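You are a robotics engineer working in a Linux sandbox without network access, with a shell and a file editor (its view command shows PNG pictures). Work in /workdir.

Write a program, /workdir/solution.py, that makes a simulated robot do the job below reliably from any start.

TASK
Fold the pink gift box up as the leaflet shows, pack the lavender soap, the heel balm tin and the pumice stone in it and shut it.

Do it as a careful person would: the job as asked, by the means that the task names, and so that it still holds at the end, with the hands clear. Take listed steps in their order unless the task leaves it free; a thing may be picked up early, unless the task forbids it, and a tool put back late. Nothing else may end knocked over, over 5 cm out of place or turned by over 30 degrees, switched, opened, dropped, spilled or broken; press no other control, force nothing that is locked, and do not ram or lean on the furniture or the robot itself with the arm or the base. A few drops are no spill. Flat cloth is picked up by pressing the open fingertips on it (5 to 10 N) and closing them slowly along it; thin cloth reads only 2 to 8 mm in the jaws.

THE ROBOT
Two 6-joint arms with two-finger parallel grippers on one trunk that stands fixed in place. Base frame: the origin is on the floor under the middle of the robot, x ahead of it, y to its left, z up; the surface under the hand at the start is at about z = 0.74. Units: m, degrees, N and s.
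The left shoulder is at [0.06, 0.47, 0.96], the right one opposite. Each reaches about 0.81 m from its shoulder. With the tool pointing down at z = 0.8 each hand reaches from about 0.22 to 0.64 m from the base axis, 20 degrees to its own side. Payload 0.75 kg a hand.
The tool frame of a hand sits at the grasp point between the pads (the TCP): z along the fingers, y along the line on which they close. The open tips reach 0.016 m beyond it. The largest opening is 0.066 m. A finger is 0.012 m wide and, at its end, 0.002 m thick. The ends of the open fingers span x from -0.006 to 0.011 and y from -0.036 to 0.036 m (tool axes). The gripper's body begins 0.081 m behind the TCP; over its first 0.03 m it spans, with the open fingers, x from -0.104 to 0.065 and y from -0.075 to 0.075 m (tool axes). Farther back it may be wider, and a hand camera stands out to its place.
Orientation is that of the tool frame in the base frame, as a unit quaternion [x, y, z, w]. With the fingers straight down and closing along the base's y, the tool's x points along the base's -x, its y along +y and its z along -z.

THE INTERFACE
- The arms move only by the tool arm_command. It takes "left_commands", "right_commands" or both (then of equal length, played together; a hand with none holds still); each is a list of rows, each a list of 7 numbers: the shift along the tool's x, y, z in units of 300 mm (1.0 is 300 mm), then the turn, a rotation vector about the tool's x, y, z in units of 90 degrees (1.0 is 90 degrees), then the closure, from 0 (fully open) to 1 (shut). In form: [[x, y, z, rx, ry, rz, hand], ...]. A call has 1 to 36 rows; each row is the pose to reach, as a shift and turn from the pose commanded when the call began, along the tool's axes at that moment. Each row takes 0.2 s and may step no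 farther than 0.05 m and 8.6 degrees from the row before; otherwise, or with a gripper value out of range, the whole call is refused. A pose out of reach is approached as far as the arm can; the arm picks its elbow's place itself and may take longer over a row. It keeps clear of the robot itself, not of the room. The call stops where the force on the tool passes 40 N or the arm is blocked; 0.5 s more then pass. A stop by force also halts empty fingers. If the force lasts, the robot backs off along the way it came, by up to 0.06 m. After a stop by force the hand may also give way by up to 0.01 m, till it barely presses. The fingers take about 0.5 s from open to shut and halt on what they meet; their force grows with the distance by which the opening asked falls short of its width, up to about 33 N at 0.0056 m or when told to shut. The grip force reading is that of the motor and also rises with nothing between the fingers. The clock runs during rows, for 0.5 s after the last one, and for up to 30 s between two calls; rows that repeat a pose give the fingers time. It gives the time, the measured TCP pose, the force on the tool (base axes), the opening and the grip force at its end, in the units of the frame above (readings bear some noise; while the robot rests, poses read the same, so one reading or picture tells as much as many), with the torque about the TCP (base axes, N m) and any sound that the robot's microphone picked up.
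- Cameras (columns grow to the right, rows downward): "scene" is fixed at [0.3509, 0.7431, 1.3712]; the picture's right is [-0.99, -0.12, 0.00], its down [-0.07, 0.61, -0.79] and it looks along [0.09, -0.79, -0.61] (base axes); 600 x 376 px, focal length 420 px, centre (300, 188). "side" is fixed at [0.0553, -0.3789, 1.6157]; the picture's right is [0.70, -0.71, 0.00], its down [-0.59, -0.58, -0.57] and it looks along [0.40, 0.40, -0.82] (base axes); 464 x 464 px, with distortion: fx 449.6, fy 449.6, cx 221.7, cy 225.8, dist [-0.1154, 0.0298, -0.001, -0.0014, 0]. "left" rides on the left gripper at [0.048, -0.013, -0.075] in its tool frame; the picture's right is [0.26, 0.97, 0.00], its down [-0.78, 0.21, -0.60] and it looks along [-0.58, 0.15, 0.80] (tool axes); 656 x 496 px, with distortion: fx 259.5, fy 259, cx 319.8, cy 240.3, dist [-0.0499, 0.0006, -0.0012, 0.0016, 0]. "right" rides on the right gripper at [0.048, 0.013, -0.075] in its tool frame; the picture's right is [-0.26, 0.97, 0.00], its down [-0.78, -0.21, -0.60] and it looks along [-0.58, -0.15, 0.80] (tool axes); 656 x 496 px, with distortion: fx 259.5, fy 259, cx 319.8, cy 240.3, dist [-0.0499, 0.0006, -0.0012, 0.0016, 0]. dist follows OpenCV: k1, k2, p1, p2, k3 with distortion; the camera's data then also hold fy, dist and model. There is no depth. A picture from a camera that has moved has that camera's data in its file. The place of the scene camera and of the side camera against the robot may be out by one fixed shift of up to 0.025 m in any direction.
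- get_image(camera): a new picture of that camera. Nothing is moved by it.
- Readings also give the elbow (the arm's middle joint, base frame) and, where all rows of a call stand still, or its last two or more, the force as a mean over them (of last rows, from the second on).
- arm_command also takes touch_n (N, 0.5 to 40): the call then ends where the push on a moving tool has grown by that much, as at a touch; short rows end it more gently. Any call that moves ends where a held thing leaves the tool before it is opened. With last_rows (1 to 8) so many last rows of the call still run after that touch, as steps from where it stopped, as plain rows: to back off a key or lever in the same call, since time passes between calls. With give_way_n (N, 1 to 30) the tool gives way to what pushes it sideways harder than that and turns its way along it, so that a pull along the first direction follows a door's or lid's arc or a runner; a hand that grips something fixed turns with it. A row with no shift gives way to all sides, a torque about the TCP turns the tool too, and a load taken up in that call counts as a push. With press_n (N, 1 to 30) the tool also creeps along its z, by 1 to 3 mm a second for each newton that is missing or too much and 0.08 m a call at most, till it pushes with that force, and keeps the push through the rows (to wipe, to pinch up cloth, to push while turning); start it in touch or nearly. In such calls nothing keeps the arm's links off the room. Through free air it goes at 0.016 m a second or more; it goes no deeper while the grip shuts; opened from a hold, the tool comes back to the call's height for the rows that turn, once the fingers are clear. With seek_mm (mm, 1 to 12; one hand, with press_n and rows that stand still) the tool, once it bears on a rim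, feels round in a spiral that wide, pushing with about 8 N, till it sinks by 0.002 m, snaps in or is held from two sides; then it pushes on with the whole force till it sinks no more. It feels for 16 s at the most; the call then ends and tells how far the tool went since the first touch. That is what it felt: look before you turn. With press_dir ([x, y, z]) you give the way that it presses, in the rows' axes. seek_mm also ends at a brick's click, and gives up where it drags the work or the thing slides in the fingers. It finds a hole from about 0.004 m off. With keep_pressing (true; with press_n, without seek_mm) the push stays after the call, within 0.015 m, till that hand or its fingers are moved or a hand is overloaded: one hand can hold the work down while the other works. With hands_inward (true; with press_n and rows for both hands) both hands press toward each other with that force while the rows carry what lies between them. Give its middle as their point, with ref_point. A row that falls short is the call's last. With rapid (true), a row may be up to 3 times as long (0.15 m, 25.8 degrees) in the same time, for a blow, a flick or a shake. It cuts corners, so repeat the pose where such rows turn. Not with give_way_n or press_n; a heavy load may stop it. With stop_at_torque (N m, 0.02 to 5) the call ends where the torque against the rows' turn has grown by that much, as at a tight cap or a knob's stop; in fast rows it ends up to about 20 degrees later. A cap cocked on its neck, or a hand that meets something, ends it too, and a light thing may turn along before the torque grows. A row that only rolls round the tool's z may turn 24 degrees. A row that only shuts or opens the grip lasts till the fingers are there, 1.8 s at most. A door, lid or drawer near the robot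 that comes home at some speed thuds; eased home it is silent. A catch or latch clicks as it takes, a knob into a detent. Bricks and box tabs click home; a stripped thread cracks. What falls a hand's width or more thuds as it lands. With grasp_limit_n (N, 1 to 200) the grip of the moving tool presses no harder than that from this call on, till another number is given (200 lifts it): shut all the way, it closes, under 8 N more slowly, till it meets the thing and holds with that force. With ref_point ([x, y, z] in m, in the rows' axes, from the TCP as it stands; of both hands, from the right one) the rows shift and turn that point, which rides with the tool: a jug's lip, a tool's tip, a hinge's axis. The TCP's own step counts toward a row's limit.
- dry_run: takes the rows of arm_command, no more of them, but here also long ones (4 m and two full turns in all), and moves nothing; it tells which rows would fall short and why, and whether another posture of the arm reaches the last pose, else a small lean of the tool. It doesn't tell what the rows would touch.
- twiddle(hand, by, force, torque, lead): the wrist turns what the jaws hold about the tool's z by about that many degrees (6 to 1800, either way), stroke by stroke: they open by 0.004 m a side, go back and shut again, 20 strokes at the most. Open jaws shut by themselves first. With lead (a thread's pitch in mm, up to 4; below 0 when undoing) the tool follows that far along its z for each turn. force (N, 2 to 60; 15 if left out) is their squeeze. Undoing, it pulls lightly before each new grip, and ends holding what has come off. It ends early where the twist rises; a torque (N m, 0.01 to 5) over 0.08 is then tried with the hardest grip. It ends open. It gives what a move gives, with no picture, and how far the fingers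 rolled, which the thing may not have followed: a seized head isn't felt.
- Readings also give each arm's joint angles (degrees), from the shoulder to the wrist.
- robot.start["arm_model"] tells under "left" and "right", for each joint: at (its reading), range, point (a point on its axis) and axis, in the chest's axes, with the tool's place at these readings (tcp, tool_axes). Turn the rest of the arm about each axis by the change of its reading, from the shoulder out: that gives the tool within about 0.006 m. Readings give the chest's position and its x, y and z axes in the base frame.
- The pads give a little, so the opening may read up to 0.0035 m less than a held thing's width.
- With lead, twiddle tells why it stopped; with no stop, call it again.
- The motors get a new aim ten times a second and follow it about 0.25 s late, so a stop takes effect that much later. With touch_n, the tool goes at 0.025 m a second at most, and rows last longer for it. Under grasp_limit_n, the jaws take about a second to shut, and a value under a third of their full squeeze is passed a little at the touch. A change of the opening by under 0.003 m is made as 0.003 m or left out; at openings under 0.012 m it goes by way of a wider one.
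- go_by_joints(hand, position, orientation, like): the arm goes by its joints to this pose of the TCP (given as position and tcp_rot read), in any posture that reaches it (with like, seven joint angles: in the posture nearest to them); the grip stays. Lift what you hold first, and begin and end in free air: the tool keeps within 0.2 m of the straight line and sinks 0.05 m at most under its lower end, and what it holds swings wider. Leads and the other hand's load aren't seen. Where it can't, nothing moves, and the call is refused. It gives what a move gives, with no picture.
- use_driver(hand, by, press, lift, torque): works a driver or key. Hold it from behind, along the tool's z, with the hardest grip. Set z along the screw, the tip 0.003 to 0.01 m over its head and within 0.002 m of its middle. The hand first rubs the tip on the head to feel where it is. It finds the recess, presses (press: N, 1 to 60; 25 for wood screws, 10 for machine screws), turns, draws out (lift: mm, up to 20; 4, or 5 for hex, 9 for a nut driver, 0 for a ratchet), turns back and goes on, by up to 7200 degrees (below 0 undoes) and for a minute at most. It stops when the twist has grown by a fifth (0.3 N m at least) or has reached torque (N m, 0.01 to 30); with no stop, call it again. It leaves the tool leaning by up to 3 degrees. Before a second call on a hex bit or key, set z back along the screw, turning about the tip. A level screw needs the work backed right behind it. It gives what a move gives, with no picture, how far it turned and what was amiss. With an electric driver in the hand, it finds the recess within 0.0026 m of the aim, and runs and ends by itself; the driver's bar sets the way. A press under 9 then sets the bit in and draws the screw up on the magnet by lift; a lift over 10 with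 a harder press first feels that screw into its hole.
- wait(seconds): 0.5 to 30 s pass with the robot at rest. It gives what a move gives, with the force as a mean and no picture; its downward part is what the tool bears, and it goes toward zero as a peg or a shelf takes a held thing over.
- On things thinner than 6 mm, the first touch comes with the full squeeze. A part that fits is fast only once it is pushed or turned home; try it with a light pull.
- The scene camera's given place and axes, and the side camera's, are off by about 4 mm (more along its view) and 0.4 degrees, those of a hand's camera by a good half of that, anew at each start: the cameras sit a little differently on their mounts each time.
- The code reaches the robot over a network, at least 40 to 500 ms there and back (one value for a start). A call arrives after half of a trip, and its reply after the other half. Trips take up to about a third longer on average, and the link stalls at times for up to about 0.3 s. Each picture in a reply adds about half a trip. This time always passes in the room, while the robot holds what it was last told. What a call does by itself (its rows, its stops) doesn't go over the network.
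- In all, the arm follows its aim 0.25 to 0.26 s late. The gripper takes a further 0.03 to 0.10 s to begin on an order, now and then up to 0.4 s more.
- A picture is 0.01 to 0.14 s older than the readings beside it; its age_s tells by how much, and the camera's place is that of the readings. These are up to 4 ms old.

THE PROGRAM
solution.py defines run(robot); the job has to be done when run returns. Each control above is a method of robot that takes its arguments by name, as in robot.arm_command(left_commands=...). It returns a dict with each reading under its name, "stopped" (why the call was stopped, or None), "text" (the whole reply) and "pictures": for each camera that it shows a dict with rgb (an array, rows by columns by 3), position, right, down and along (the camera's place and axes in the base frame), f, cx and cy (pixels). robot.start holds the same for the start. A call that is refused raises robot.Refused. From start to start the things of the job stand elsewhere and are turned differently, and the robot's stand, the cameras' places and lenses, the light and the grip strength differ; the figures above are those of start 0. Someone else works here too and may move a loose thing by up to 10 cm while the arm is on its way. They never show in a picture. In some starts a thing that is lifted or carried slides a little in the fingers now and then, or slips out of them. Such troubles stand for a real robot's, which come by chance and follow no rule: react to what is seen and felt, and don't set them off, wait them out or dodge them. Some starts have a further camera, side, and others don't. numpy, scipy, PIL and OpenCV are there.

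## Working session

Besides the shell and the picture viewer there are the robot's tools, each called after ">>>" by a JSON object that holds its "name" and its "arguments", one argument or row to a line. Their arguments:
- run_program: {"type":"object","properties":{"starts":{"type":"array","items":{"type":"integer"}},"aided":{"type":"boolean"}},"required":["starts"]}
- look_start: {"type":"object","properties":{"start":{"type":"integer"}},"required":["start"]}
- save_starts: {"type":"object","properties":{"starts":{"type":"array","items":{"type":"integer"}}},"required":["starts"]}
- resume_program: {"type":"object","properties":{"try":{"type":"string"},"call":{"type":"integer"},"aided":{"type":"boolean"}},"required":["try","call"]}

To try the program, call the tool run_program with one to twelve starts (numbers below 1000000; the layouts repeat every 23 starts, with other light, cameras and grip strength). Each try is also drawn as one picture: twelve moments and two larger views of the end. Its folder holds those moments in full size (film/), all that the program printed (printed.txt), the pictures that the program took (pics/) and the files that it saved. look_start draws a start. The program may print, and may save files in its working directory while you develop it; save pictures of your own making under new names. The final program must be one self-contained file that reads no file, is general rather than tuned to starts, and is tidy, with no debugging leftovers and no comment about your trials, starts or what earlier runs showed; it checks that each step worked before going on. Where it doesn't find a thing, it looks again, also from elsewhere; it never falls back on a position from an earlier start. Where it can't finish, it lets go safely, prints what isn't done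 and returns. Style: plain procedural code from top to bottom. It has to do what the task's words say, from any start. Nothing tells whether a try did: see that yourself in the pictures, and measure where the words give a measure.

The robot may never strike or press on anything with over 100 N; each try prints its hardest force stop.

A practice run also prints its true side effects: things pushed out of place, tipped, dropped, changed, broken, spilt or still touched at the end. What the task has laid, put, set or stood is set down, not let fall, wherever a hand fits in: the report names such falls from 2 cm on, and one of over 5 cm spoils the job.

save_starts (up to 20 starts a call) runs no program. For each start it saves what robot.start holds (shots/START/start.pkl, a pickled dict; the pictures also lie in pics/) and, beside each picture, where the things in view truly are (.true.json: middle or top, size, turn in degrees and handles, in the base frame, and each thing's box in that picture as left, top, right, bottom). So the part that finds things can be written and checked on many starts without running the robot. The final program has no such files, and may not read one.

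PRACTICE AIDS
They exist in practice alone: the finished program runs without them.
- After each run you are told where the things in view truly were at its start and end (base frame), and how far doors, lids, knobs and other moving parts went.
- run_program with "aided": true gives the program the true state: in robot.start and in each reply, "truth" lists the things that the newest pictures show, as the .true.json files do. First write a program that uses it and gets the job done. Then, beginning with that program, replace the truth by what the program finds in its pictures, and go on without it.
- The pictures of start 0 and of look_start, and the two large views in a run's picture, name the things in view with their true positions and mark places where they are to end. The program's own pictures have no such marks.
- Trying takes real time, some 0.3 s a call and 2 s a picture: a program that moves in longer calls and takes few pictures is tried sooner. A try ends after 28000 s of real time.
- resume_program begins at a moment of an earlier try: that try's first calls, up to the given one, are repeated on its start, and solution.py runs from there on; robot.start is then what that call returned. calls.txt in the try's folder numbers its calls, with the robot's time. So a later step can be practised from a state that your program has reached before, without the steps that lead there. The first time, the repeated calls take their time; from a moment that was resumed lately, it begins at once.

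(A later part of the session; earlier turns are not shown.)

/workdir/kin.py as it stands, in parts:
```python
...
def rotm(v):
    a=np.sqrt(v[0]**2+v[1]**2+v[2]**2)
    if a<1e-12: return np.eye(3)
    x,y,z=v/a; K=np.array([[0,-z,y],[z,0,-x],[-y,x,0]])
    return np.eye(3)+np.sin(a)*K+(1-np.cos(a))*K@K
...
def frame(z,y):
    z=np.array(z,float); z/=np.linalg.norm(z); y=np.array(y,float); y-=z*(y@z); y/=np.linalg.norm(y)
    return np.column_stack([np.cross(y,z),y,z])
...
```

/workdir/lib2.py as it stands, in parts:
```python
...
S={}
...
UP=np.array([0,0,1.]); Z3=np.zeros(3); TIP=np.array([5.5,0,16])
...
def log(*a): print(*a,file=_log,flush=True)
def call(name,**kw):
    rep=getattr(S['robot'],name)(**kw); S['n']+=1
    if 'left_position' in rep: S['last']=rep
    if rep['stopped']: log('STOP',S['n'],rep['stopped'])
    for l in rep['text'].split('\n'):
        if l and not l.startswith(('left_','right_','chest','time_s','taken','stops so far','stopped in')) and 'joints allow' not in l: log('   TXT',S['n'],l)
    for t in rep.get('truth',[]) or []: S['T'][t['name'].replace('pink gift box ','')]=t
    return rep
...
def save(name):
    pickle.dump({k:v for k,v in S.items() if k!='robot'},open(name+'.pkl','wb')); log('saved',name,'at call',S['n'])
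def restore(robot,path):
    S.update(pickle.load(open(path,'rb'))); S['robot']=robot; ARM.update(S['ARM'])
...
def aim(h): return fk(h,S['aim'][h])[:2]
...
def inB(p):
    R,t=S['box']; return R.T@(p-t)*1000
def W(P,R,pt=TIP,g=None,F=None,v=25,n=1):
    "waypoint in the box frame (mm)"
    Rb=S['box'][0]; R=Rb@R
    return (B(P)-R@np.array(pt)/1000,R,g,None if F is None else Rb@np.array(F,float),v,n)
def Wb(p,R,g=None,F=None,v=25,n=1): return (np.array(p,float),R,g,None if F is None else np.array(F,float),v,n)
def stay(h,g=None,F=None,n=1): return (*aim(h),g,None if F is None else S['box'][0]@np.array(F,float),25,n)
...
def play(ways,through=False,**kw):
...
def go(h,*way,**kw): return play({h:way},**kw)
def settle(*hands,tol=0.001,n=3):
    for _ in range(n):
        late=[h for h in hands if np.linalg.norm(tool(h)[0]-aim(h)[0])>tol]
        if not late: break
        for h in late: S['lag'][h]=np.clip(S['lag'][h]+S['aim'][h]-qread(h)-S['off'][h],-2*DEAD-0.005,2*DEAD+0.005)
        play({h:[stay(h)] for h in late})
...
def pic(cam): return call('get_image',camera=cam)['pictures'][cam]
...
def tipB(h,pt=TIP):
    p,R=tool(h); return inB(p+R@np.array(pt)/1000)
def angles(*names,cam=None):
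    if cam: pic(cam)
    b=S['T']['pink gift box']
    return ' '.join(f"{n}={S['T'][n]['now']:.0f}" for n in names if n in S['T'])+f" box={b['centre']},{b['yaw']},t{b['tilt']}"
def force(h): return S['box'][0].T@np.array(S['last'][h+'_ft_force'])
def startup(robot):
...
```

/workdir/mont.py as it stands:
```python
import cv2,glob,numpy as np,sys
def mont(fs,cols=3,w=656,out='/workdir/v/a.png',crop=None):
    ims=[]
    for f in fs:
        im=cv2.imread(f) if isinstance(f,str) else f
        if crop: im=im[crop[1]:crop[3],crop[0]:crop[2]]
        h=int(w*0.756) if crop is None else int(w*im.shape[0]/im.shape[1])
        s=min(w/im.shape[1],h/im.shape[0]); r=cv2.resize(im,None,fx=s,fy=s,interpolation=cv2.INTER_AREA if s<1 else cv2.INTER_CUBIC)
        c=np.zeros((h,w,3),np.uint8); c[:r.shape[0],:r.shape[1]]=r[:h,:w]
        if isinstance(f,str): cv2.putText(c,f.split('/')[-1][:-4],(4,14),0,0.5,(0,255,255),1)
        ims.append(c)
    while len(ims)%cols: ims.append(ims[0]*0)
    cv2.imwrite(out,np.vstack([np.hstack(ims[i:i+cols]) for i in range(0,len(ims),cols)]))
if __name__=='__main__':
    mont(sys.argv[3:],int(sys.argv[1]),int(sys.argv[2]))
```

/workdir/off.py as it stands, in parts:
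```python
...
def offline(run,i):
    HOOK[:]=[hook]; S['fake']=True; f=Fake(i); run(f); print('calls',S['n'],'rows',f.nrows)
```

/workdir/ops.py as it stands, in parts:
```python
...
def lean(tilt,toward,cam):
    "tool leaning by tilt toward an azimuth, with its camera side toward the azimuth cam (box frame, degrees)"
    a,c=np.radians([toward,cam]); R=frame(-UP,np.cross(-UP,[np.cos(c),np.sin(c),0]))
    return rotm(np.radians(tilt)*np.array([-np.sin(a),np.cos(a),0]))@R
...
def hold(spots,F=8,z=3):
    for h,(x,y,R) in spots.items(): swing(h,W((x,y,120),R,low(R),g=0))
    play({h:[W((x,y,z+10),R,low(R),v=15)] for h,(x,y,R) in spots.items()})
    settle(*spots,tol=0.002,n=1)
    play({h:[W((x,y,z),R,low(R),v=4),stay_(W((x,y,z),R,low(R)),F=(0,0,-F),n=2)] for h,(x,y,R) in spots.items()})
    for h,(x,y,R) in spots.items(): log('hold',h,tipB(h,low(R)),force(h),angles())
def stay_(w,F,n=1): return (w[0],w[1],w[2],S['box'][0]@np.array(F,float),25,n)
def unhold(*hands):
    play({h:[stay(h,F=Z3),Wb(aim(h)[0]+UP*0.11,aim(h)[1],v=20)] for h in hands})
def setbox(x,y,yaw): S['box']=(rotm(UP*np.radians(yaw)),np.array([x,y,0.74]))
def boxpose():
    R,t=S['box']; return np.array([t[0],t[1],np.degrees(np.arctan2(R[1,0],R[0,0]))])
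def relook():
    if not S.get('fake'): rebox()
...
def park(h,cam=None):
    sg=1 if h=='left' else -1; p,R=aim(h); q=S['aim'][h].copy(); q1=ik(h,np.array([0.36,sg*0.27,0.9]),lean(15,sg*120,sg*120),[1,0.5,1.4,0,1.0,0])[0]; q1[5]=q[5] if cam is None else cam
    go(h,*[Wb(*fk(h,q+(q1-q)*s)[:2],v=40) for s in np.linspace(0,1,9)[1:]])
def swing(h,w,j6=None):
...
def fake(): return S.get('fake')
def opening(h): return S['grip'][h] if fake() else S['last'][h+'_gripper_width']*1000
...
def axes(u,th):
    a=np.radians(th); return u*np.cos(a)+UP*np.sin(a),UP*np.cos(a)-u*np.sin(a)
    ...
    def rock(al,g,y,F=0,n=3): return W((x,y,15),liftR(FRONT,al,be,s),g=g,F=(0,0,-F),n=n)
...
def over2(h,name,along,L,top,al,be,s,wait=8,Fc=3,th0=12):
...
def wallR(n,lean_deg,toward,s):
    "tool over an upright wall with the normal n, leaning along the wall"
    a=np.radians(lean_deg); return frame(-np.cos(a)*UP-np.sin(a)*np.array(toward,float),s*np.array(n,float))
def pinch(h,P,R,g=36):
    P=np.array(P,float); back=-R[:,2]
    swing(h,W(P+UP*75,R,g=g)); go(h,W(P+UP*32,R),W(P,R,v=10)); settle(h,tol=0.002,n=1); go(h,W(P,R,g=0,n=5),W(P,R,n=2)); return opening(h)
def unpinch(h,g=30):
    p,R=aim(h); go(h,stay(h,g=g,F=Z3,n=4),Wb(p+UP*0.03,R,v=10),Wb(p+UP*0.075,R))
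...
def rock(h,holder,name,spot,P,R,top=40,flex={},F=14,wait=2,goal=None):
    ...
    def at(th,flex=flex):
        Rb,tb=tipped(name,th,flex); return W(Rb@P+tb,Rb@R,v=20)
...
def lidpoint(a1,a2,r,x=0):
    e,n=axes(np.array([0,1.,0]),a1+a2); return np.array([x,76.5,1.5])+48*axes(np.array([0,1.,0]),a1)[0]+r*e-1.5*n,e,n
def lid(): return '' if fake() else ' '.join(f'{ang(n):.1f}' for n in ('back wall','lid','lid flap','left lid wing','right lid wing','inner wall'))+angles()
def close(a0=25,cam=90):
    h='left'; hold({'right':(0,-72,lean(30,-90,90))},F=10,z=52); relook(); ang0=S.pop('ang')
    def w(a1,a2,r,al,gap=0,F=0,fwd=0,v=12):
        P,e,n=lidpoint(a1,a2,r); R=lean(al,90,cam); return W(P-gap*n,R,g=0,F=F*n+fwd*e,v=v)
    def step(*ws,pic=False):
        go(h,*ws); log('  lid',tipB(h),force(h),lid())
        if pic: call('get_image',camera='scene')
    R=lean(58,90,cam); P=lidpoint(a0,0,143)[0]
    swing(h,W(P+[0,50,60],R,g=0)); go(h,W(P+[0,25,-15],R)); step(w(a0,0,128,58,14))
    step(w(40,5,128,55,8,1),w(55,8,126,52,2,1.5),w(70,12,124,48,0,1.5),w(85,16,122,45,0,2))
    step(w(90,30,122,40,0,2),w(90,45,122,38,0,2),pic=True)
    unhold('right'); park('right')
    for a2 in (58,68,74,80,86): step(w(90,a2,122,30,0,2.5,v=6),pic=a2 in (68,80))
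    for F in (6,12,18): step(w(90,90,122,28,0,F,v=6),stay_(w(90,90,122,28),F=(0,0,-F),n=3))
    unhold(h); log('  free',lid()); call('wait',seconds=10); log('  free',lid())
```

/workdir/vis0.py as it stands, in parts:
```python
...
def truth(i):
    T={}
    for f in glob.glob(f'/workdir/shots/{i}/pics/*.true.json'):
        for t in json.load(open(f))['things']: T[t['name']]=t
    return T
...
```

```bash
cd /workdir && ./L 1 300
```

```text
/workdir/runs/035_start6
hold left [97. 199.5 2.9] [1.7 -0.4 24.9] box=[0.408, -0.06, 0.742],0.0,t0
right lid wing w=2.0 top right lid wing=40 back wall=2 lid=3 box=[0.435, -0.059, 0.808],-1.0,t40 [-15.2 -14.6 5.6] [-4.5 3.8 26.4] [97.7 199.5 3.8] 40 back 16 set right lid wing=16 back wall=-0 lid=0 box=[0.404, -0.057, 0.742],0.0,t0
hold left [-97.7 199.7 3.3] [1.3 0.4 28.] box=[0.404, -0.057, 0.742],0.0,t0
left lid wing w=2.0 top left lid wing=42 back wall=-1 lid=3 box=[0.374, -0.057, 0.808],0.0,t42 [6.8 7.4 -3.] [-3.2 3.6 30.7] [-98.7 199.8 4.2] 42 back 16 set left lid wing=16 back wall=-0 lid=0 box=[0.387, -0.07, 0.742],0.0,t0
hold left [0.5 279.1 3.4] [-0.1 0.3 25.1] box=[0.387, -0.07, 0.742],0.0,t0
lid flap w=2.0 top lid flap=35 back wall=5 lid=9 box=[0.385, -0.005, 0.914],0.0,t49 [-5.8 -11.8 -3.9] [-1. 0. 25.] [0.5 278.7 3.4] 35 back 13 set lid flap=12 back wall=-0 lid=0 box=[0.402, -0.07, 0.742],1.0,t0
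saved J at call 239
hold right [16.7 154. 3.8] [-1.3 -1.7 22.3] box=[0.403, -0.069, 0.742],1.0,t0
left lid wing 70 [30.8 70.5] 66 over [31.4 157.6] 154 [-5.1 2.3 5.8] held [31.6 158.7] 155 set left lid wing=92 box=[0.403, -0.069, 0.742],0.0,t0
right lid wing 70 [30.1 63.8] 67 over [28.8 145.] 145 [2.2 0.9 7.] more [28.3 165.7] 166 held [28.2 167.6] 168 set right lid wing=100 box=[0.404, -0.069, 0.742],0.0,t0
hold right [-3. 187.8 3.4] [-5. -10.5 23.1] box=[0.404, -0.068, 0.742],0.0,t0
lid flap 70 [30.1 67.4] 67 over [30.9 171.7] 172 [-3.4 2.7 6.9] held [30.9 171.9] 172 set lid flap=103 box=[0.404, -0.068, 0.742],0.0,t0
saved K at call 284
hold left [-1.5 88.9 3.4] [-0.7 1. 22.2] box=[0.405, -0.068, 0.741],0.0,t0
back wall w=2.0 top back wall=54 back wall=54 lid=0 box=[0.404, -0.037, 0.803],0.0,t53 [-3.6 -7. -0.6] [-3.8 1.3 21.7] [-1.7 88.7 3.5] 54 back 23 set back wall=20 back wall=20 lid=-1 box=[0.389, -0.012, 0.741],2.0,t0
saved L at call 300
hold right [-1.1 -70.8 53.8] [-1.2 -1.7 21.3] box=[0.389, -0.012, 0.741],2.0,t0
 lid [9.5 258.1 58.8] [-7.4 14.2 6.1] 19.6 -1.1 107.1 92.0 100.2 88.7 box=[0.391, -0.013, 0.741],1.0,t0
 lid [2.5 57.1 169.8] [-3.8 6.1 1.] 50.0 60.7 103.2 92.0 100.2 88.7 box=[0.392, -0.014, 0.741],0.0,t0
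STOP 310 stopped in row 7 (right hand): the force on the tool passed its limit at 46 N (the readings are from after the stop); the commanded pose is now the measured one
 lid [3.8 -17.7 184.] [5. -6.4 2.8] 56.4 65.0 102.9 91.1 100.2 85.9 box=[0.397, -0.016, 0.762],0.0,t15
 lid [-3.8 -21.3 104.5] [-5.4 7.9 1.] 40.4 45.3 102.9 91.1 100.1 85.9 box=[0.356, -0.157, 0.741],-13.0,t0
 lid [-2.5 -31.1 86.9] [-4.8 8.2 0.5] 39.7 45.5 102.9 91.1 100.1 85.9 box=[0.354, -0.166, 0.742],-14.0,t0
 lid [-1.2 -33.2 74.3] [-5.7 7.9 1.8] 39.1 45.0 102.9 91.1 100.1 85.9 box=[0.353, -0.169, 0.741],-14.0,t0
 lid [-1.3 -36.3 61.1] [-5.7 8.6 2.2] 38.3 44.1 102.9 91.1 100.1 85.9 box=[0.352, -0.174, 0.741],-14.0,t0
 lid [-1.9 -37.6 49.4] [-4.9 8.4 2.5] 37.8 43.5 102.9 91.1 100.1 85.9 box=[0.351, -0.176, 0.741],-14.0,t0
 lid [-4.8 -30.4 30.] [-6.5 10.1 1.2] 36.5 42.6 102.9 91.1 100.1 85.9 box=[0.351, -0.176, 0.741],-14.0,t0
 lid [-6.1 -26.1 20.7] [-1. 3.2 4.4] 26.2 54.6 102.9 91.1 100.1 85.9 box=[0.351, -0.176, 0.741],-14.0,t0
 lid [-9.9 -18.2 2.2] [-0.6 1.1 2.6] 25.4 49.6 116.1 91.1 100.1 85.9 box=[0.339, -0.21, 0.754],-14.0,t9
 free 32.3 39.5 103.2 91.1 100.1 85.9 box=[0.336, -0.213, 0.761],-10.0,t12
 free 32.3 39.5 103.2 91.1 100.1 85.9 box=[0.336, -0.213, 0.761],-10.0,t12
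saved M at call 326
```

```bash
cd /workdir && python3 - <<'E'
import sys; sys.path.insert(0,'/workdir')
from vis0 import *
for i in range(23):
    T=truth(i); print(i,[(n[:4],[round(v,3) for v in T[n]['centre'][:2]],T[n].get('yaw'),round(np.hypot(T[n]['centre'][0]-0.06,T[n]['centre'][1]+0.47),2)) for n in ('lavender soap','heel balm tin','pumice stone') if n in T])
print(truth(6)['lavender soap'],truth(6)['pumice stone'],truth(6)['heel balm tin'],truth(6)['pink gift box inside'])
E
```

```text
0 [('lave', [0.637, -0.223], -93.0, np.float64(0.63)), ('heel', [0.539, -0.236], -118.0, np.float64(0.53)), ('pumi', [0.375, -0.272], -98.0, np.float64(0.37))]
1 [('lave', [0.556, -0.244], -85.0, np.float64(0.55)), ('heel', [0.44, -0.279], -56.0, np.float64(0.43)), ('pumi', [0.351, -0.256], -71.0, np.float64(0.36))]
2 [('lave', [0.524, -0.271], -115.0, np.float64(0.5)), ('heel', [0.438, -0.27], -107.0, np.float64(0.43)), ('pumi', [0.342, -0.262], -119.0, np.float64(0.35))]
3 [('lave', [0.598, 0.068], -15.0, np.float64(0.76)), ('heel', [0.581, -0.033], -48.0, np.float64(0.68)), ('pumi', [0.543, -0.108], -39.0, np.float64(0.6))]
4 [('lave', [0.517, -0.238], -80.0, np.float64(0.51)), ('heel', [0.441, -0.274], -69.0, np.float64(0.43)), ('pumi', [0.301, -0.301], -128.0, np.float64(0.29))]
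5 [('lave', [0.567, -0.251], -123.0, np.float64(0.55)), ('heel', [0.433, -0.281], -121.0, np.float64(0.42)), ('pumi', [0.312, -0.223], -64.0, np.float64(0.35))]
6 [('lave', [0.606, -0.235], -60.0, np.float64(0.59)), ('heel', [0.452, -0.24], -107.0, np.float64(0.45)), ('pumi', [0.298, -0.241], -73.0, np.float64(0.33))]
7 [('lave', [0.531, -0.369], -59.0, np.float64(0.48)), ('heel', [0.338, -0.222], -80.0, np.float64(0.37)), ('pumi', [0.458, -0.264], -67.0, np.float64(0.45))]
8 [('lave', [0.522, -0.252], -96.0, np.float64(0.51)), ('heel', [0.436, -0.294], -84.0, np.float64(0.42)), ('pumi', [0.364, -0.29], -90.0, np.float64(0.35))]
9 [('lave', [0.631, -0.236], -55.0, np.float64(0.62)), ('heel', [0.511, -0.264], -66.0, np.float64(0.5)), ('pumi', [0.349, -0.249], -113.0, np.float64(0.36))]
10 [('lave', [0.584, -0.234], -113.0, np.float64(0.57)), ('heel', [0.494, -0.282], -65.0, np.float64(0.47)), ('pumi', [0.357, -0.305], -113.0, np.float64(0.34))]
11 [('lave', [0.553, -0.231], -61.0, np.float64(0.55)), ('heel', [0.437, -0.299], -70.0, np.float64(0.41)), ('pumi', [0.34, -0.331], -85.0, np.float64(0.31))]
12 [('lave', [0.536, -0.32], -67.0, np.float64(0.5)), ('heel', [0.437, -0.275], -92.0, np.float64(0.42)), ('pumi', [0.358, -0.294], -109.0, np.float64(0.35))]
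13 [('lave', [0.549, -0.254], -112.0, np.float64(0.53)), ('heel', [0.441, -0.303], -92.0, np.float64(0.42)), ('pumi', [0.304, -0.288], -97.0, np.float64(0.3))]
14 [('lave', [0.563, -0.291], -104.0, np.float64(0.53)), ('heel', [0.486, -0.278], -87.0, np.float64(0.47)), ('pumi', [0.404, -0.253], -79.0, np.float64(0.41))]
15 [('lave', [0.518, -0.23], -58.0, np.float64(0.52)), ('heel', [0.436, -0.279], -95.0, np.float64(0.42)), ('pumi', [0.356, -0.284], -80.0, np.float64(0.35))]
16 [('lave', [0.624, -0.249], -94.0, np.float64(0.61)), ('heel', [0.535, -0.245], -60.0, np.float64(0.53)), ('pumi', [0.458, -0.216], -94.0, np.float64(0.47))]
17 [('lave', [0.587, -0.311], -90.0, np.float64(0.55)), ('heel', [0.493, -0.271], -67.0, np.float64(0.48)), ('pumi', [0.361, -0.238], -113.0, np.float64(0.38))]
18 [('lave', [0.497, -0.349], -72.0, np.float64(0.45)), ('heel', [0.561, -0.229], -70.0, np.float64(0.56)), ('pumi', [0.378, -0.257], -83.0, np.float64(0.38))]
19 [('lave', [0.604, -0.228], -95.0, np.float64(0.6)), ('heel', [0.487, -0.266], -78.0, np.float64(0.47)), ('pumi', [0.327, -0.323], -77.0, np.float64(0.3))]
20 [('lave', [0.55, -0.282], -72.0, np.float64(0.52)), ('heel', [0.464, -0.224], -123.0, np.float64(0.47)), ('pumi', [0.335, -0.326], -126.0, np.float64(0.31))]
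21 [('lave', [0.659, 0.107], -21.0, np.float64(0.83)), ('heel', [0.574, 0.221], -49.0, np.float64(0.86)), ('pumi', [0.503, -0.048], -38.0, np.float64(0.61))]
22 [('lave', [0.577, -0.302], -63.0, np.float64(0.54)), ('heel', [0.478, -0.222], -87.0, np.float64(0.49)), ('pumi', [0.372, -0.285], -115.0, np.float64(0.36))]
{'name': 'lavender soap', 'centre': [0.606, -0.235, 0.752], 'size': [0.072, 0.046, 0.025], 'yaw': -60.0, 'tilt': 0, 'foot_top_z': [0.74, 0.765]} {'name': 'pumice stone', 'centre': [0.298, -0.241, 0.751], 'size': [0.062, 0.041, 0.022], 'yaw': -73.0, 'tilt': 0, 'foot_top_z': [0.74, 0.762], 'box': [4, -41, 82, 12]} {'name': 'heel balm tin', 'centre': [0.452, -0.24, 0.752], 'size': [0.052, 0.049, 0.024], 'yaw': -107.0, 'tilt': 0, 'foot_top_z': [0.74, 0.764], 'box': [45, 108, 103, 159]} {'name': 'pink gift box inside', 'top': [0.462, -0.005, 0.743], 'size': [0.156, 0.116], 'yaw': 1.0}
```

```bash
cd /workdir && python3 - <<'E'
s=open('ops.py').read()
s=s[:s.index('def close(')]
s+='''X=np.array([1.,0,0]); Y=np.array([0,1.,0])
def slide(goal,h='right',keep=False,y=-10,z=44):
    R=wallR(X,50 if keep else 30,-Y,-1); P=np.array([-91.5,y,z if keep else 32]); pinch(h,P,R); start=boxpose(); way=[]
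    n=int(max(2,np.linalg.norm(goal[:2]-start[:2])/0.012,abs(goal[2]-start[2])/3))
    for s in np.arange(1,n+1)/n: setbox(*(start+(np.array(goal)-start)*s)); way.append(W(P+UP,R))
    go(h,*way); settle(h)
    if not keep: unpinch(h)
    log('slid',goal,angles()); relook()
def close(cam=90):
    h='left'; Rh=wallR(X,50,-Y,-1); pinch('right',(-91.5,-10,42),Rh); go('right',stay('right',F=(0,0,-8),n=2)); relook(); ang0=S.pop('ang')
    def w(a1,a2,r,al,gap=0,F=0,fwd=0,v=12):
        P,e,n=lidpoint(a1,a2,r); R=lean(al,90,cam); return W(P-gap*n,R,(10,0,16) if cam<0 else (1,0,16),g=0,F=F*n+fwd*e,v=v)
    def step(*ws,pic=False):
        go(h,*ws); log('  lid',tipB(h),force(h),force('right'),lid())
        if pic: call('get_image',camera='scene')
    R=lean(60,90,cam)
    swing(h,W((0,300,110),R,g=0)); go(h,W((0,290,32),R,v=20)); step(W((0,250,28),R,v=10),W((0,232,30),R,v=8))
    step(w(20,0,108,60,0,1),w(35,2,108,60,0,1.5,1),w(50,4,108,60,0,1.5,1))
    step(w(62,6,109,56,0,1.5,1),w(75,8,110,52,0,2,1),w(88,10,111,48,0,2,1))
    step(w(90,20,113,44,0,2.5,1),w(90,32,115,40,0,2.5,1),pic=True)
    p,R1=aim('right'); go('right',stay('right',g=24,F=Z3,n=4),Wb(p-R1[:,2]*0.05,R1,v=12),Wb(p-R1[:,2]*0.11,R1)); park('right'); log('  left alone',lid())
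    for a2 in (45,58,68,74,80,86): step(w(90,a2,115,32,0,2.5,0,v=8),pic=a2 in (68,80))
    for F in (6,12,18): step(w(90,90,115,30,0,F,v=6),stay_(w(90,90,115,30),F=(0,0,-F),n=3))
    unhold(h); log('  free',lid()); call('wait',seconds=10); log('  free',lid())
SPOTS={'heel balm tin':(-46,-18,50),'pumice stone':(42,-19,41),'lavender soap':(0,35,46)}
def pack(name,h='right'):
    it=S['T'][name]; c=np.array([*it['centre'][:2],0.74]); x,y,wd=SPOTS[name]; sh=np.array([0.06,-0.47,0.96]); a=np.radians(it['yaw']+90)
    if name=='heel balm tin': a=np.pi/2
    d=(sh-c)*[1,1,0]; d/=np.linalg.norm(d); R=frame(-UP,np.array([np.cos(a),np.sin(a),0])*np.sign(np.sin(a+0.6)))
    for t in range(0,40,2):
        R1=rotm(np.radians(t)*np.cross(UP,d))@R
        if np.linalg.norm(c+UP*0.09-R1[:,2]*0.216-sh)<0.585 and np.linalg.norm(c+UP*0.01-R1[:,2]*0.216-sh)<0.588: break
    R=R1; z=0.008+0.02*abs(R[2,1]); at=lambda dz,**k: Wb(c+UP*(z+dz)-R@TIP/1000,R,**k)
    swing(h,at(0.09,g=66)); go(h,at(0.035)); settle(h); go(h,at(0,v=8)); settle(h,tol=0.002,n=1); go(h,at(0,g=0,n=5),at(0,n=2)); m=f'{name} lean {t} w={opening(h):.1f} f={S["last"][h+"_finger_force"]}'
    go(h,at(0.1,v=15)); m+=f' up w={opening(h):.1f}'
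    tilt=np.degrees(np.arctan2(R[2,0],-R[2,2])); Rp=frame(-UP,Y)@rotm(Y*np.radians(tilt))
    if abs(Rp[2,0]-R[2,0])>0.05: Rp=frame(-UP,Y)@rotm(-Y*np.radians(tilt))
    put=lambda dz,**k: W((x,y,3+z*1000+dz),Rp,**k)
    swing(h,put(85)); go(h,put(50)); settle(h); go(h,put(10,v=8),put(-1,v=4,F=(0,0,-1))); m+=f' down {tipB(h)} {force(h)} '+('' if fake() else f"{S['T'][name]['centre']}")
    go(h,put(0,g=wd+7,F=Z3,n=4),put(50,v=10),put(90)); it=S['T'][name]; log(m,'->',inB(np.array(it['centre'])),it['yaw'],it['tilt'],angles())
'''
open('ops.py','w').write(s)
E
cat > solution.py <<'E'
import sys; sys.path.insert(0,'/workdir')
from ops import *
def run(robot):
    if fake():
        startup(robot); S['ang']={n:90 for n in PANELS if 'side' in n or 'ear' in n or 'wing' in n or n in('front wall','wall top','inner wall','lid flap')}; S['ang']['back wall']=20; setbox(0.389,-0.012,2)
    else: restore(robot,'/workdir/runs/035_start6/L.pkl')
    relook(); slide(np.array([0.38,-0.04,0]))
    for n in SPOTS: pack(n); relook()
    park('right'); save('M')
    close(); pic('scene'); save('N')
if __name__=='__main__':
    import off; off.offline(run,int(sys.argv[1]))
E
python3 solution.py 6 2>&1 | tail -22 | cut -c1-200; grep lean log.txt | cut -c1-50
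```

```text
  tight ['swing:48', 'pack:299', 'run:8'] {'r.leaflet': -1}
  tight ['pack:299', 'run:8', 'offline:65'] {'r.leaflet': -14}
  tight ['pack:299', 'run:8', 'offline:65'] {'r.leaflet': -23}
  tight ['pack:299', 'run:8', 'offline:65'] {'r.leaflet': -23}
  tight ['pack:300', 'run:8', 'offline:65'] {'r.leaflet': -20}
  tight ['swing:48', 'pack:304', 'run:8'] {'r.leaflet': 11}
  tight ['close:282', 'run:10', 'offline:65'] {'l.table': 24}
  tight ['step:279', 'close:282', 'run:10'] {'l.table': 20}
calls 77 rows 558
heel balm tin lean 0 w=0.0 f=0.1 up w=0.0 down [-4
pumice stone lean 0 w=0.0 f=0.1 up w=0.0 down [ 42
lavender soap lean 6 w=0.0 f=0.1 up w=0.0 down [-0
```

>>> {"name": "resume_program", "arguments": {
  "try": "035_start6",
  "call": 300,
  "aided": true
}}

```text
start 6: the program ran to its end; ended at 941 s after 85 calls; force stops 0; side effects: none; picture: runs/036_start6/film.png
truly, at the start (base frame, m): pink gift box middle [0.462, -0.007, 0.741], turned 1.0 degrees; lavender soap middle [0.606, -0.235, 0.752], turned -60.0 degrees; pink gift box inside top [0.462, -0.005, 0.743], turned 1.0 degrees; heel balm tin middle [0.452, -0.24, 0.752], turned -107.0 degrees; pumice stone middle [0.298, -0.241, 0.751], turned -73.0 degrees; pink gift box left side middle [0.346, -0.008, 0.741], turned to 0.0 degrees (shut 90.0, open 0.0); pink gift box left back ear middle [0.345, 0.092, 0.741], turned to 0.0 degrees (shut 90.0, open 0.0); pink gift box back wall middle [0.46, 0.094, 0.741], turned to -0.0 degrees (shut 90.0, open 0.0); pink gift box left front ear middle [0.347, -0.11, 0.741], turned to -0.0 degrees (shut 90.0, open 0.0); pink gift box left lid wing middle [0.354, 0.191, 0.741], turned to 0.0 degrees (shut 90.0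, open 0.0); pink gift box lid middle [0.459, 0.19, 0.741], turned to 0.0 degrees (shut 90.0, open 0.0); pink gift box front wall middle [0.463, -0.107, 0.741], turned to -0.0 degrees (shut 90.0, open 0.0); pink gift box wall top middle [0.463, -0.135, 0.741], turned to -0.0 degrees (shut 90.0, open 0.0); pink gift box right side middle [0.577, -0.005, 0.741], turned to 0.0 degrees (shut 90.0, open 0.0); pink gift box inner wall middle [0.463, -0.162, 0.741], turned to 0.0 degrees (shut 90.0, open 0.0); pink gift box right back ear middle [0.576, 0.095, 0.741], turned to 0.0 degrees (shut 90.0, open 0.0)
truly, at the end (base frame, m): pink gift box middle [0.376, -0.05, 0.741], turned 0.0 degrees; lavender soap middle [0.553, -0.291, 0.752], turned -54.0 degrees; pink gift box inside top [0.376, -0.049, 0.743], turned 0.0 degrees; heel balm tin middle [0.332, -0.071, 0.755], turned -107.0 degrees; pumice stone middle [0.418, -0.069, 0.754], turned 0.0 degrees; pink gift box lid flap middle [0.376, 0.003, 0.908], turned to 102.6 degrees (shut 90.0, open 0.0); pink gift box lid middle [0.376, 0.038, 0.848], turned to 54.1 degrees (shut 90.0, open 0.0); pink gift box wall top middle [0.375, -0.124, 0.79], turned to 90.4 degrees (shut 90.0, open 0.0); pink gift box right lid wing middle [0.459, 0.02, 0.846], turned to 100.1 degrees (shut 90.0, open 0.0); pink gift box left lid wing middle [0.289, 0.02, 0.846], turned to 91.8 degrees (shut 90.0, open 0.0); pink gift box inner wall middle [0.375, -0.12, 0.766], turned to 88.7 degrees (shut 90.0, open 0.0); pink gift box front wall middle [0.375, -0.127, 0.766], turned to 89.4 degrees (shut 90.0, open 0.0); pink gift box right side middle [0.467, -0.051, 0.766], turned to 90.0 degrees (shut 90.0, open 0.0); pink gift box left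 side middle [0.284, -0.05, 0.766], turned to 89.8 degrees (shut 90.0, open 0.0); pink gift box right back ear middle [0.44, 0.024, 0.765], turned to 87.0 degrees (shut 90.0, open 0.0); pink gift box left back ear middle [0.311, 0.024, 0.766], turned to 87.9 degrees (shut 90.0, open 0.0)
truly, parts that move: pink gift box left side turns from 90 (shut) to 0 (open) degrees: 0 at the start, 0 to 91.6 on the way, 89.8 at the end; pink gift box left back ear turns from 90 (shut) to 0 (open) degrees: 0 at the start, 0 to 90 on the way, 87.9 at the end; pink gift box back wall turns from 90 (shut) to 0 (open) degrees: -0 at the start, -1.2 to 90.6 on the way, 90.6 at the end; pink gift box left front ear turns from 90 (shut) to 0 (open) degrees: -0 at the start, -0 to -0 on the way, -0 at the end; pink gift box left lid wing turns from 90 (shut) to 0 (open) degrees: 0 at the start, 0 to 154.9 on the way, 91.8 at the end; pink gift box lid turns from 90 (shut) to 0 (open) degrees: 0 at the start, -1.1 to 92.6 on the way, 54.1 at the end; pink gift box front wall turns from 90 (shut) to 0 (open) degrees: -0 at the start, -0 to 89.4 on the way, 89.4 at the end; pink gift box wall top turns from 90 (shut) to 0 (open) degrees: -0 at the start, -0 to 90.4 on the way, 90.4 at the end
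```

```bash
cd /workdir && ./L 1 300
```

```text
/workdir/runs/036_start6
slid [0.4 -0. 0.] box=[0.379, -0.044, 0.741],0.0,t0
heel balm tin lean 0 w=48.4 f=23.6 up w=48.4 down [-46.3 -21. 8.6] [-1.7 -1.3 4.6] [0.335, -0.064, 0.755] -> [-44. -22. 15.] -107.0 0 box=[0.379, -0.045, 0.741],0.0,t0
pumice stone lean 0 w=39.5 f=23.7 up w=39.5 down [41.1 -19.8 9.8] [1.6 0.9 10.8] [0.421, -0.063, 0.754] -> [42. -18. 14.] 0.0 0 box=[0.379, -0.045, 0.741],0.0,t0
lavender soap lean 6 w=0.0 f=18.4 up w=0.0 down [0.2 32.8 8.2] [1.8 2.1 2.5] [0.553, -0.291, 0.752] -> [174. -246. 12.] -54.0 0 box=[0.379, -0.045, 0.741],0.0,t0
saved M at call 356
 lid [3.2 232.9 29.2] [-3.2 2.1 1.4] [-1.7 -1.2 10.5] 21.1 -0.8 102.7 91.9 100.2 88.7 box=[0.375, -0.045, 0.741],0.0,t0
 lid [3.3 174.3 125.6] [-1. 1.8 -4.9] [-0.6 -1. 11.8] 49.7 6.9 102.7 91.9 100.2 88.7 box=[0.375, -0.045, 0.741],0.0,t0
 lid [-0.7 64.5 159.] [-4.8 5.4 0.9] [-1.3 -0.9 10.4] 89.9 8.9 102.7 91.9 100.2 88.7 box=[0.375, -0.045, 0.741],0.0,t0
 lid [-0.9 20. 142.9] [-5.7 8.1 1.1] [-1.6 -1.9 10.6] 90.5 32.0 102.7 91.9 100.2 88.7 box=[0.375, -0.045, 0.741],0.0,t0
 left alone 90.5 31.0 102.7 91.9 100.2 88.7 box=[0.375, -0.048, 0.741],0.0,t0
 lid [-2.4 0. 124.3] [-5.8 8.9 2.3] [-0.8 1.1 -2.7] 90.5 44.9 102.7 91.9 100.2 88.7 box=[0.375, -0.049, 0.741],0.0,t0
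 lid [-2.7 -15.8 103.4] [-5.2 9.5 1.6] [-1.5 -0.2 -4.2] 90.5 58.5 102.7 91.9 100.2 88.7 box=[0.375, -0.049, 0.741],0.0,t0
 lid [-2.6 -23.9 84.3] [-5.3 7.9 3.1] [-2. 0.9 -3.4] 90.5 70.5 102.7 91.9 100.2 88.7 box=[0.375, -0.049, 0.741],0.0,t0
 lid [-2.7 -27.4 71.3] [-6.4 8.3 1.8] [-1.2 -0.4 -3.5] 90.5 78.3 102.6 91.9 100.2 88.7 box=[0.375, -0.049, 0.741],0.0,t0
 lid [-2. -30.2 58.6] [-6.1 9. 3.5] [-1.6 0. -2.9] 90.5 85.9 102.5 91.9 100.2 88.7 box=[0.375, -0.049, 0.741],0.0,t0
 lid [-1.4 -31.8 47.2] [-6.3 8.5 3.7] [-0.7 0.6 -3.5] 90.5 92.6 102.5 91.9 100.2 88.7 box=[0.375, -0.049, 0.741],0.0,t0
 lid [-1. -32.4 46.1] [-3.9 8.1 14.2] [-0.4 -0.7 -2.4] 90.6 92.6 102.8 91.9 100.2 88.7 box=[0.375, -0.049, 0.741],0.0,t0
 lid [-0.9 -32.4 46.1] [-1.9 4.7 20.1] [-1.1 -0.6 -4.1] 90.6 92.6 103.2 91.9 100.2 88.7 box=[0.375, -0.049, 0.741],0.0,t0
 lid [-0.8 -32.5 45.9] [-1.8 3.7 26.6] [-0.5 0.8 -3.8] 90.6 92.6 103.7 91.9 100.2 88.7 box=[0.375, -0.049, 0.741],0.0,t0
 free 90.6 54.3 102.6 91.8 100.1 88.7 box=[0.376, -0.05, 0.741],0.0,t0
 free 90.6 54.1 102.6 91.8 100.1 88.7 box=[0.376, -0.05, 0.741],0.0,t0
saved N at call 385
```

```bash
cd /workdir && python3 - <<'E'
s=open('ops.py').read()
a=s.index("    p,R1=aim('right'); go('right',stay('right',g=24"); b=s.index("SPOTS={")
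s=s[:a]+'''    p,R1=aim('right'); go('right',stay('right',g=24,F=Z3,n=4),Wb(p-R1[:,2]*0.05,R1,v=12),Wb(p-R1[:,2]*0.11,R1)); park('right'); log('  left alone',lid())
    step(w(90,45,115,36,0,2.5,0,v=8),w(90,62,115,34,0,2.5,0.5,v=8)); save('N'); tuck(cam)
def tuck(cam=90):
    h='left'; Rt=lean(50,-90,-90)
    def w(a2,F=2.5,fwd=0.5,v=8):
        P,e,n=lidpoint(90,a2,115); return W(P,lean(32,90,cam),(1,0,16),g=0,F=F*n+fwd*e,v=v,n=2)
    def t(a2,a3,d=26,F=0,gap=0,v=8):
        P=lidpoint(90,a2,143)[0]+1.5*lidpoint(90,a2,0)[2]; e,n=axes(Y,90+a2+a3); return W(P+d*e-(1.5+gap)*n,Rt,(10,0,16),g=0,F=F*n,v=v,n=2)
    def step(l,r,pic=False):
        play({k:v for k,v in (('left',l),('right',r)) if v}); log('  tuck',tipB(h),tipB('right'),force(h),force('right'),lid())
        if pic: call('get_image',camera='right')
    swing('right',W((0,-150,140),Rt,g=0)); step(None,[t(64,80,gap=25,v=15)],True); settle('right',tol=0.002)
    step([w(64,fwd=2)],[t(64,80),t(64,95,F=2),t(64,110,F=3)],True)
    step([w(70,fwd=2),w(74,fwd=2)],[t(70,110,F=3),t(74,108,22,F=3)]); step([w(78,fwd=2)],[t(78,105,14,F=3)],True)
    p,R=aim('right'); step([w(79,4)],[Wb(p-R[:,2]*0.03,R,F=Z3,v=8),Wb(p-R[:,2]*0.08,R)])
    for a2 in (84,90): step([w(a2,6)],None)
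    for F in (12,18): step([stay_(w(90),F=(0,0,-F),n=3)],None)
    call('wait',seconds=5); unhold(h); pic('scene'); log('  free',lid(),S['T']['lid']['centre']); call('wait',seconds=10); pic('scene'); log('  free',lid(),S['T']['lid']['centre'])
'''+s[b:]
s=s.replace("go(h,at(0.035)); settle(h); go(h,at(0,v=8))","go(h,at(0.035)); settle(h)\n    if not fake():\n        pic(h)\n        if np.linalg.norm(np.array(S['T'][name]['centre'][:2])-c[:2])>0.005: log('moved',name); go(h,at(0.09)); return pack(name)\n    go(h,at(0,v=8))")
open('ops.py','w').write(s)
E
cat > solution.py <<'E'
import sys; sys.path.insert(0,'/workdir')
from ops import *
def run(robot):
    if fake():
        startup(robot); S['ang']={n:90 for n in PANELS if 'side' in n or 'ear' in n or n in('front wall','wall top','inner wall')}; setbox(0.402,-0.07,1)
    else: restore(robot,'/workdir/runs/035_start6/J.pkl')
    relook()
    park('left'); hold({'right':(18,152,lean(33,-118,180))},F=12); relook()
    over2('left','left lid wing',35,40,160,12,-6,-1); relook(); park('left')
    over2('left','right lid wing',32,40,152,10,22,-1); relook(); park('left')
    unhold('right'); hold({'right':(-3,187,lean(35,-119,198))},F=14); relook()
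    over2('left','lid flap',35,40.3,135,24,-3,1); relook(); park('left'); unhold('right'); park('right'); save('K')
    rock('right','left','back wall',(0,90,lean(22,90,-90)),(-91.5,-30,30),wallR(X,50,-Y,-1),top=55,goal=(0.38,-0.04,0)); relook(); park('left'); save('L')
    for n in SPOTS: pack(n); relook()
    park('right'); save('M')
    close(); pic('scene'); save('O')
if __name__=='__main__':
    import off; off.offline(run,int(sys.argv[1]))
E
python3 solution.py 6 2>&1 | grep -v leaflet | tail -22 | cut -c1-200
```

```text
  tight ['over2:222', 'run:9', 'offline:65'] {'l.platf': 17}
  tight ['over2:223', 'run:9', 'offline:65'] {'l.platf': 21}
  tight ['over2:224', 'run:9', 'offline:65'] {'hands': 20}
  tight ['over2:231', 'run:9', 'offline:65'] {'hands': 24}
  top back wall {}
  tight ['close:282', 'run:16', 'offline:65'] {'l.table': 24}
  tight ['step:279', 'close:282', 'run:16'] {'l.table': 20}
  tight ['step:295', 'tuck:298', 'close:287'] {'hands': 1}
  tight ['step:295', 'tuck:299', 'close:287'] {'hands': 3}
  tight ['step:295', 'tuck:299', 'close:287'] {'hands': 1}
  tight ['step:295', 'tuck:300', 'close:287'] {'hands': 1}
calls 123 rows 1007
```

```bash
cd /workdir && sed -i "s/Rt=lean(50,-90,-90)/Rt=lean(52,-90,90)/; s/,Rt,(10,0,16),g=0/,Rt,(10,0,16),g=0/; s/lean(32,90,cam),(1,0,16)/lean(40,90,cam),(1,0,16)/; s/w(90,45,115,36,0,2.5,0,v=8),w(90,62,115,34/w(90,45,115,40,0,2.5,0,v=8),w(90,62,115,40/" ops.py && python3 solution.py 6 2>&1 | grep -v leaflet | tail -8 | cut -c1-200
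```

```text
  tight ['over2:222', 'run:9', 'offline:65'] {'l.platf': 17}
  tight ['over2:223', 'run:9', 'offline:65'] {'l.platf': 21}
  tight ['over2:224', 'run:9', 'offline:65'] {'hands': 20}
  tight ['over2:231', 'run:9', 'offline:65'] {'hands': 24}
  top back wall {}
  tight ['close:282', 'run:16', 'offline:65'] {'l.table': 24}
  tight ['step:279', 'close:282', 'run:16'] {'l.table': 20}
calls 125 rows 1071
```

```bash
cd /workdir && sed -i "s/lean(40,90,cam),(1,0,16)/lean(40,90,cam),(10,0,16)/" ops.py
```

```text
(no output)
```

>>> {"name": "resume_program", "arguments": {
  "try": "035_start6",
  "call": 239,
  "aided": true
}}

```text
start 6: the program ran to its end; ended at 960 s after 154 calls; force stops 0; side effects: none; picture: runs/037_start6/film.png
truly, at the start (base frame, m): pink gift box middle [0.462, -0.007, 0.741], turned 1.0 degrees; lavender soap middle [0.606, -0.235, 0.752], turned -60.0 degrees; pink gift box inside top [0.462, -0.005, 0.743], turned 1.0 degrees; heel balm tin middle [0.452, -0.24, 0.752], turned -107.0 degrees; pumice stone middle [0.298, -0.241, 0.751], turned -73.0 degrees; pink gift box left side middle [0.346, -0.008, 0.741], turned to 0.0 degrees (shut 90.0, open 0.0); pink gift box left back ear middle [0.345, 0.092, 0.741], turned to 0.0 degrees (shut 90.0, open 0.0); pink gift box back wall middle [0.46, 0.094, 0.741], turned to -0.0 degrees (shut 90.0, open 0.0); pink gift box left front ear middle [0.347, -0.11, 0.741], turned to -0.0 degrees (shut 90.0, open 0.0); pink gift box left lid wing middle [0.354, 0.191, 0.741], turned to 0.0 degrees (shut 90.0, open 0.0); pink gift box lid middle [0.459, 0.19, 0.741], turned to 0.0 degrees (shut 90.0, open 0.0); pink gift box front wall middle [0.463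, -0.107, 0.741], turned to -0.0 degrees (shut 90.0, open 0.0); pink gift box wall top middle [0.463, -0.135, 0.741], turned to -0.0 degrees (shut 90.0, open 0.0); pink gift box right side middle [0.577, -0.005, 0.741], turned to 0.0 degrees (shut 90.0, open 0.0); pink gift box inner wall middle [0.463, -0.162, 0.741], turned to 0.0 degrees (shut 90.0, open 0.0); pink gift box right back ear middle [0.576, 0.095, 0.741], turned to 0.0 degrees (shut 90.0, open 0.0)
truly, at the end (base frame, m): pink gift box middle [0.374, -0.042, 0.741], turned 1.0 degrees; lavender soap middle [0.375, -0.008, 0.755], turned 1.0 degrees; pink gift box inside top [0.374, -0.041, 0.743], turned 1.0 degrees; heel balm tin middle [0.328, -0.063, 0.755], turned -107.0 degrees; pumice stone middle [0.413, -0.064, 0.754], turned 0.0 degrees; pink gift box wall top middle [0.376, -0.116, 0.79], turned to 90.4 degrees (shut 90.0, open 0.0); pink gift box lid flap middle [0.375, -0.107, 0.779], turned to 89.5 degrees (shut 90.0, open 0.0); pink gift box front wall middle [0.376, -0.119, 0.766], turned to 89.4 degrees (shut 90.0, open 0.0); pink gift box inner wall middle [0.376, -0.112, 0.766], turned to 88.8 degrees (shut 90.0, open 0.0); pink gift box lid middle [0.374, -0.035, 0.794], turned to 89.2 degrees (shut 90.0, open 0.0); pink gift box left lid wing middle [0.288, -0.04, 0.776], turned to 92.6 degrees (shut 90.0, open 0.0); pink gift box right lid wing middle [0.461, -0.038, 0.776], turned to 91.6 degrees (shut 90.0, open 0.0); pink gift box left side middle [0.283, -0.044, 0.766], turned to 89.7 degrees (shut 90.0, open 0.0); pink gift box right side middle [0.466, -0.041, 0.766], turned to 90.0 degrees (shut 90.0, open 0.0); pink gift box back wall middle [0.373, 0.035, 0.766], turned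 to 87.1 degrees (shut 90.0, open 0.0); pink gift box left back ear middle [0.309, 0.03, 0.766], turned to 89.4 degrees (shut 90.0, open 0.0)
truly, parts that move: pink gift box left side turns from 90 (shut) to 0 (open) degrees: 0 at the start, 0 to 91.6 on the way, 89.7 at the end; pink gift box left back ear turns from 90 (shut) to 0 (open) degrees: 0 at the start, 0 to 90.1 on the way, 89.4 at the end; pink gift box back wall turns from 90 (shut) to 0 (open) degrees: -0 at the start, -1.2 to 90.5 on the way, 87.1 at the end; pink gift box left front ear turns from 90 (shut) to 0 (open) degrees: -0 at the start, -0 to -0 on the way, -0 at the end; pink gift box left lid wing turns from 90 (shut) to 0 (open) degrees: 0 at the start, 0 to 156.9 on the way, 92.6 at the end; pink gift box lid turns from 90 (shut) to 0 (open) degrees: 0 at the start, -0.8 to 94.5 on the way, 89.2 at the end; pink gift box front wall turns from 90 (shut) to 0 (open) degrees: -0 at the start, -0 to 89.4 on the way, 89.4 at the end; pink gift box wall top turns from 90 (shut) to 0 (open) degrees: -0 at the start, -0 to 90.4 on the way, 90.4 at the end
```

```bash
cd /workdir && ./L 1 300
```

```text
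/workdir/runs/037_start6
hold right [16.8 153.9 3.6] [0. 1.5 19.8] box=[0.403, -0.068, 0.742],1.0,t0
left lid wing 70 [30.8 69.] 65 over [31.9 160.] 156 [-4.2 2.4 5.] held [31.8 160.5] 157 set left lid wing=93 box=[0.403, -0.068, 0.742],0.0,t0
right lid wing 70 [30.4 63.3] 67 over [29.2 143.1] 142 [4.5 -0.6 4.2] more [29. 152.3] 152 held [28.8 154.9] 155 set right lid wing=92 box=[0.404, -0.067, 0.742],0.0,t0
hold right [-4.9 189.3 3.5] [-1.5 -3.6 23.1] box=[0.404, -0.067, 0.742],0.0,t0
lid flap 70 [29.4 67.3] 66 over [28.8 134.8] 133 [-5.5 5.5 5.5] held [28.8 135.5] 134 set lid flap=79 box=[0.404, -0.067, 0.742],0.0,t0
saved K at call 284
hold left [-1.6 89.1 3.5] [-3. 2.4 24.8] box=[0.405, -0.069, 0.741],0.0,t0
back wall w=2.0 top back wall=55 back wall=55 lid=0 box=[0.404, -0.037, 0.804],0.0,t55 [-4.6 -9.9 0.2] [-2.4 1.4 25.1] [-1.9 88.6 3.4] 55 back 24 set back wall=20 back wall=20 lid=-1 box=[0.378, -0.044, 0.741],1.0,t0
saved L at call 299
heel balm tin lean 0 w=48.4 f=23.5 up w=48.4 down [-46.5 -19.6 9.2] [1. 0.2 6.9] [0.331, -0.064, 0.755] -> [-47.3 -19.2 15.] -107.0 0 box=[0.378, -0.044, 0.741],1.0,t0
pumice stone lean 0 w=39.5 f=23.3 up w=39.5 down [38.7 -22.1 10.9] [-5.6 -7.1 11.5] [0.416, -0.064, 0.754] -> [37.6 -20.7 14.] 1.0 0 box=[0.378, -0.044, 0.741],1.0,t0
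moved lavender soap
lavender soap lean 0 w=45.4 f=23.5 up w=45.4 down [-2.3 34.2 9.5] [-1.4 -2.6 7.5] [0.377, -0.009, 0.756] -> [0.6 36. 15.] 1.0 0 box=[0.378, -0.044, 0.741],1.0,t0
saved M at call 356
 lid [3.7 232.2 30.4] [-3.2 3.4 3.5] [-0.6 -1.3 10.7] 21.3 -0.8 78.8 93.2 91.9 88.7 box=[0.374, -0.044, 0.741],1.0,t0
 lid [3.1 173.7 124.6] [-0.7 1.5 -5.3] [-0.4 -0.7 11.7] 49.9 6.6 78.8 93.2 91.9 88.8 box=[0.374, -0.044, 0.741],1.0,t0
 lid [-2. 63.7 157.6] [-5. 6.4 1.] [0.4 -0.5 11.8] 90.4 8.7 78.8 93.2 91.9 88.8 box=[0.374, -0.044, 0.741],1.0,t0
 lid [0.1 20.1 144.4] [-5. 7.8 0.8] [-1.3 0.4 10.5] 90.5 31.6 78.8 93.2 91.9 88.8 box=[0.374, -0.044, 0.741],1.0,t0
 left alone 90.5 31.4 78.8 93.2 91.9 88.8 box=[0.374, -0.044, 0.741],1.0,t0
 lid [-1.4 -20. 96.5] [-5.8 8.3 2.] [0.7 0.4 -3.6] 90.5 64.1 78.8 93.2 91.9 88.8 box=[0.374, -0.045, 0.741],1.0,t0
saved N at call 372
 tuck [-1.4 -20.2 96.2] [0.8 -90.9 102.9] [-5.2 7.9 1.5] [-4.9 -3.2 2.9] 90.5 64.3 78.8 93.2 91.8 88.8 box=[0.374, -0.045, 0.741],1.0,t0
 tuck [-4.1 -30.5 100.8] [0.9 -57.7 83.9] [-5.8 8.4 2.3] [-3. -6.2 3.3] 85.8 69.5 112.7 93.2 91.8 88.8 box=[0.374, -0.046, 0.741],1.0,t0
 tuck [-3.9 -39. 82.1] [1.5 -60.8 65.5] [-5.1 7.8 4.2] [1.6 -0.5 1.5] 86.0 79.5 118.3 92.8 91.8 88.8 box=[0.374, -0.046, 0.741],1.0,t0
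 tuck [-3.8 -40.3 71.6] [0.7 -64.4 62.6] [-5. 7. 4.] [0.1 -0.2 1.] 86.6 84.4 92.8 92.7 91.7 88.8 box=[0.374, -0.041, 0.741],1.0,t0
 tuck [-4.6 -40.1 64.8] [0.6 -129.6 114.] [-3.5 4.7 3.8] [4.6 2.5 -4.2] 86.9 87.4 90.6 92.6 91.7 88.8 box=[0.374, -0.041, 0.741],1.0,t0
 tuck [-5.6 -37.1 48.5] [0. -129.9 114.4] [-4. 5.3 3.1] [4.7 1.8 -3.2] 87.5 94.5 85.2 92.6 91.7 88.8 box=[0.374, -0.041, 0.741],1.0,t0
 tuck [-4.8 -40.6 47.3] [0. -129.9 114.4] [-7.7 9.8 12.2] [3.9 1.2 -2.9] 90.5 92.1 88.2 92.6 91.6 88.8 box=[0.374, -0.042, 0.741],1.0,t0
 tuck [-4.4 -41. 47.1] [0. -129.9 114.4] [-3.3 7.8 18.6] [4.1 2.2 -3.2] 90.5 92.1 88.2 92.6 91.6 88.8 box=[0.374, -0.042, 0.741],1.0,t0
 tuck [-4.3 -41. 46.9] [0. -129.9 114.4] [-2.7 5.4 27.9] [5.2 1.2 -3.6] 90.5 92.1 88.2 92.6 91.6 88.8 box=[0.374, -0.042, 0.741],1.0,t0
 free 87.1 89.2 89.5 92.6 91.6 88.8 box=[0.374, -0.042, 0.741],1.0,t0 [0.374, -0.035, 0.794]
 free 87.1 89.2 89.5 92.6 91.6 88.8 box=[0.374, -0.042, 0.741],1.0,t0 [0.374, -0.035, 0.794]
saved O at call 393
```

```bash
cd /workdir && ls shots/3/pics shots/21/pics | grep png; python3 mont.py 3 600 shots/3/pics/*scene.png shots/3/pics/*left.png shots/3/pics/*right.png shots/21/pics/*scene.png shots/21/pics/*left.png shots/21/pics/*right.png
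```

```text
000_left.png
000_right.png
000_scene.png
000_side.png
000_left.png
000_right.png
000_scene.png
000_side.png
```

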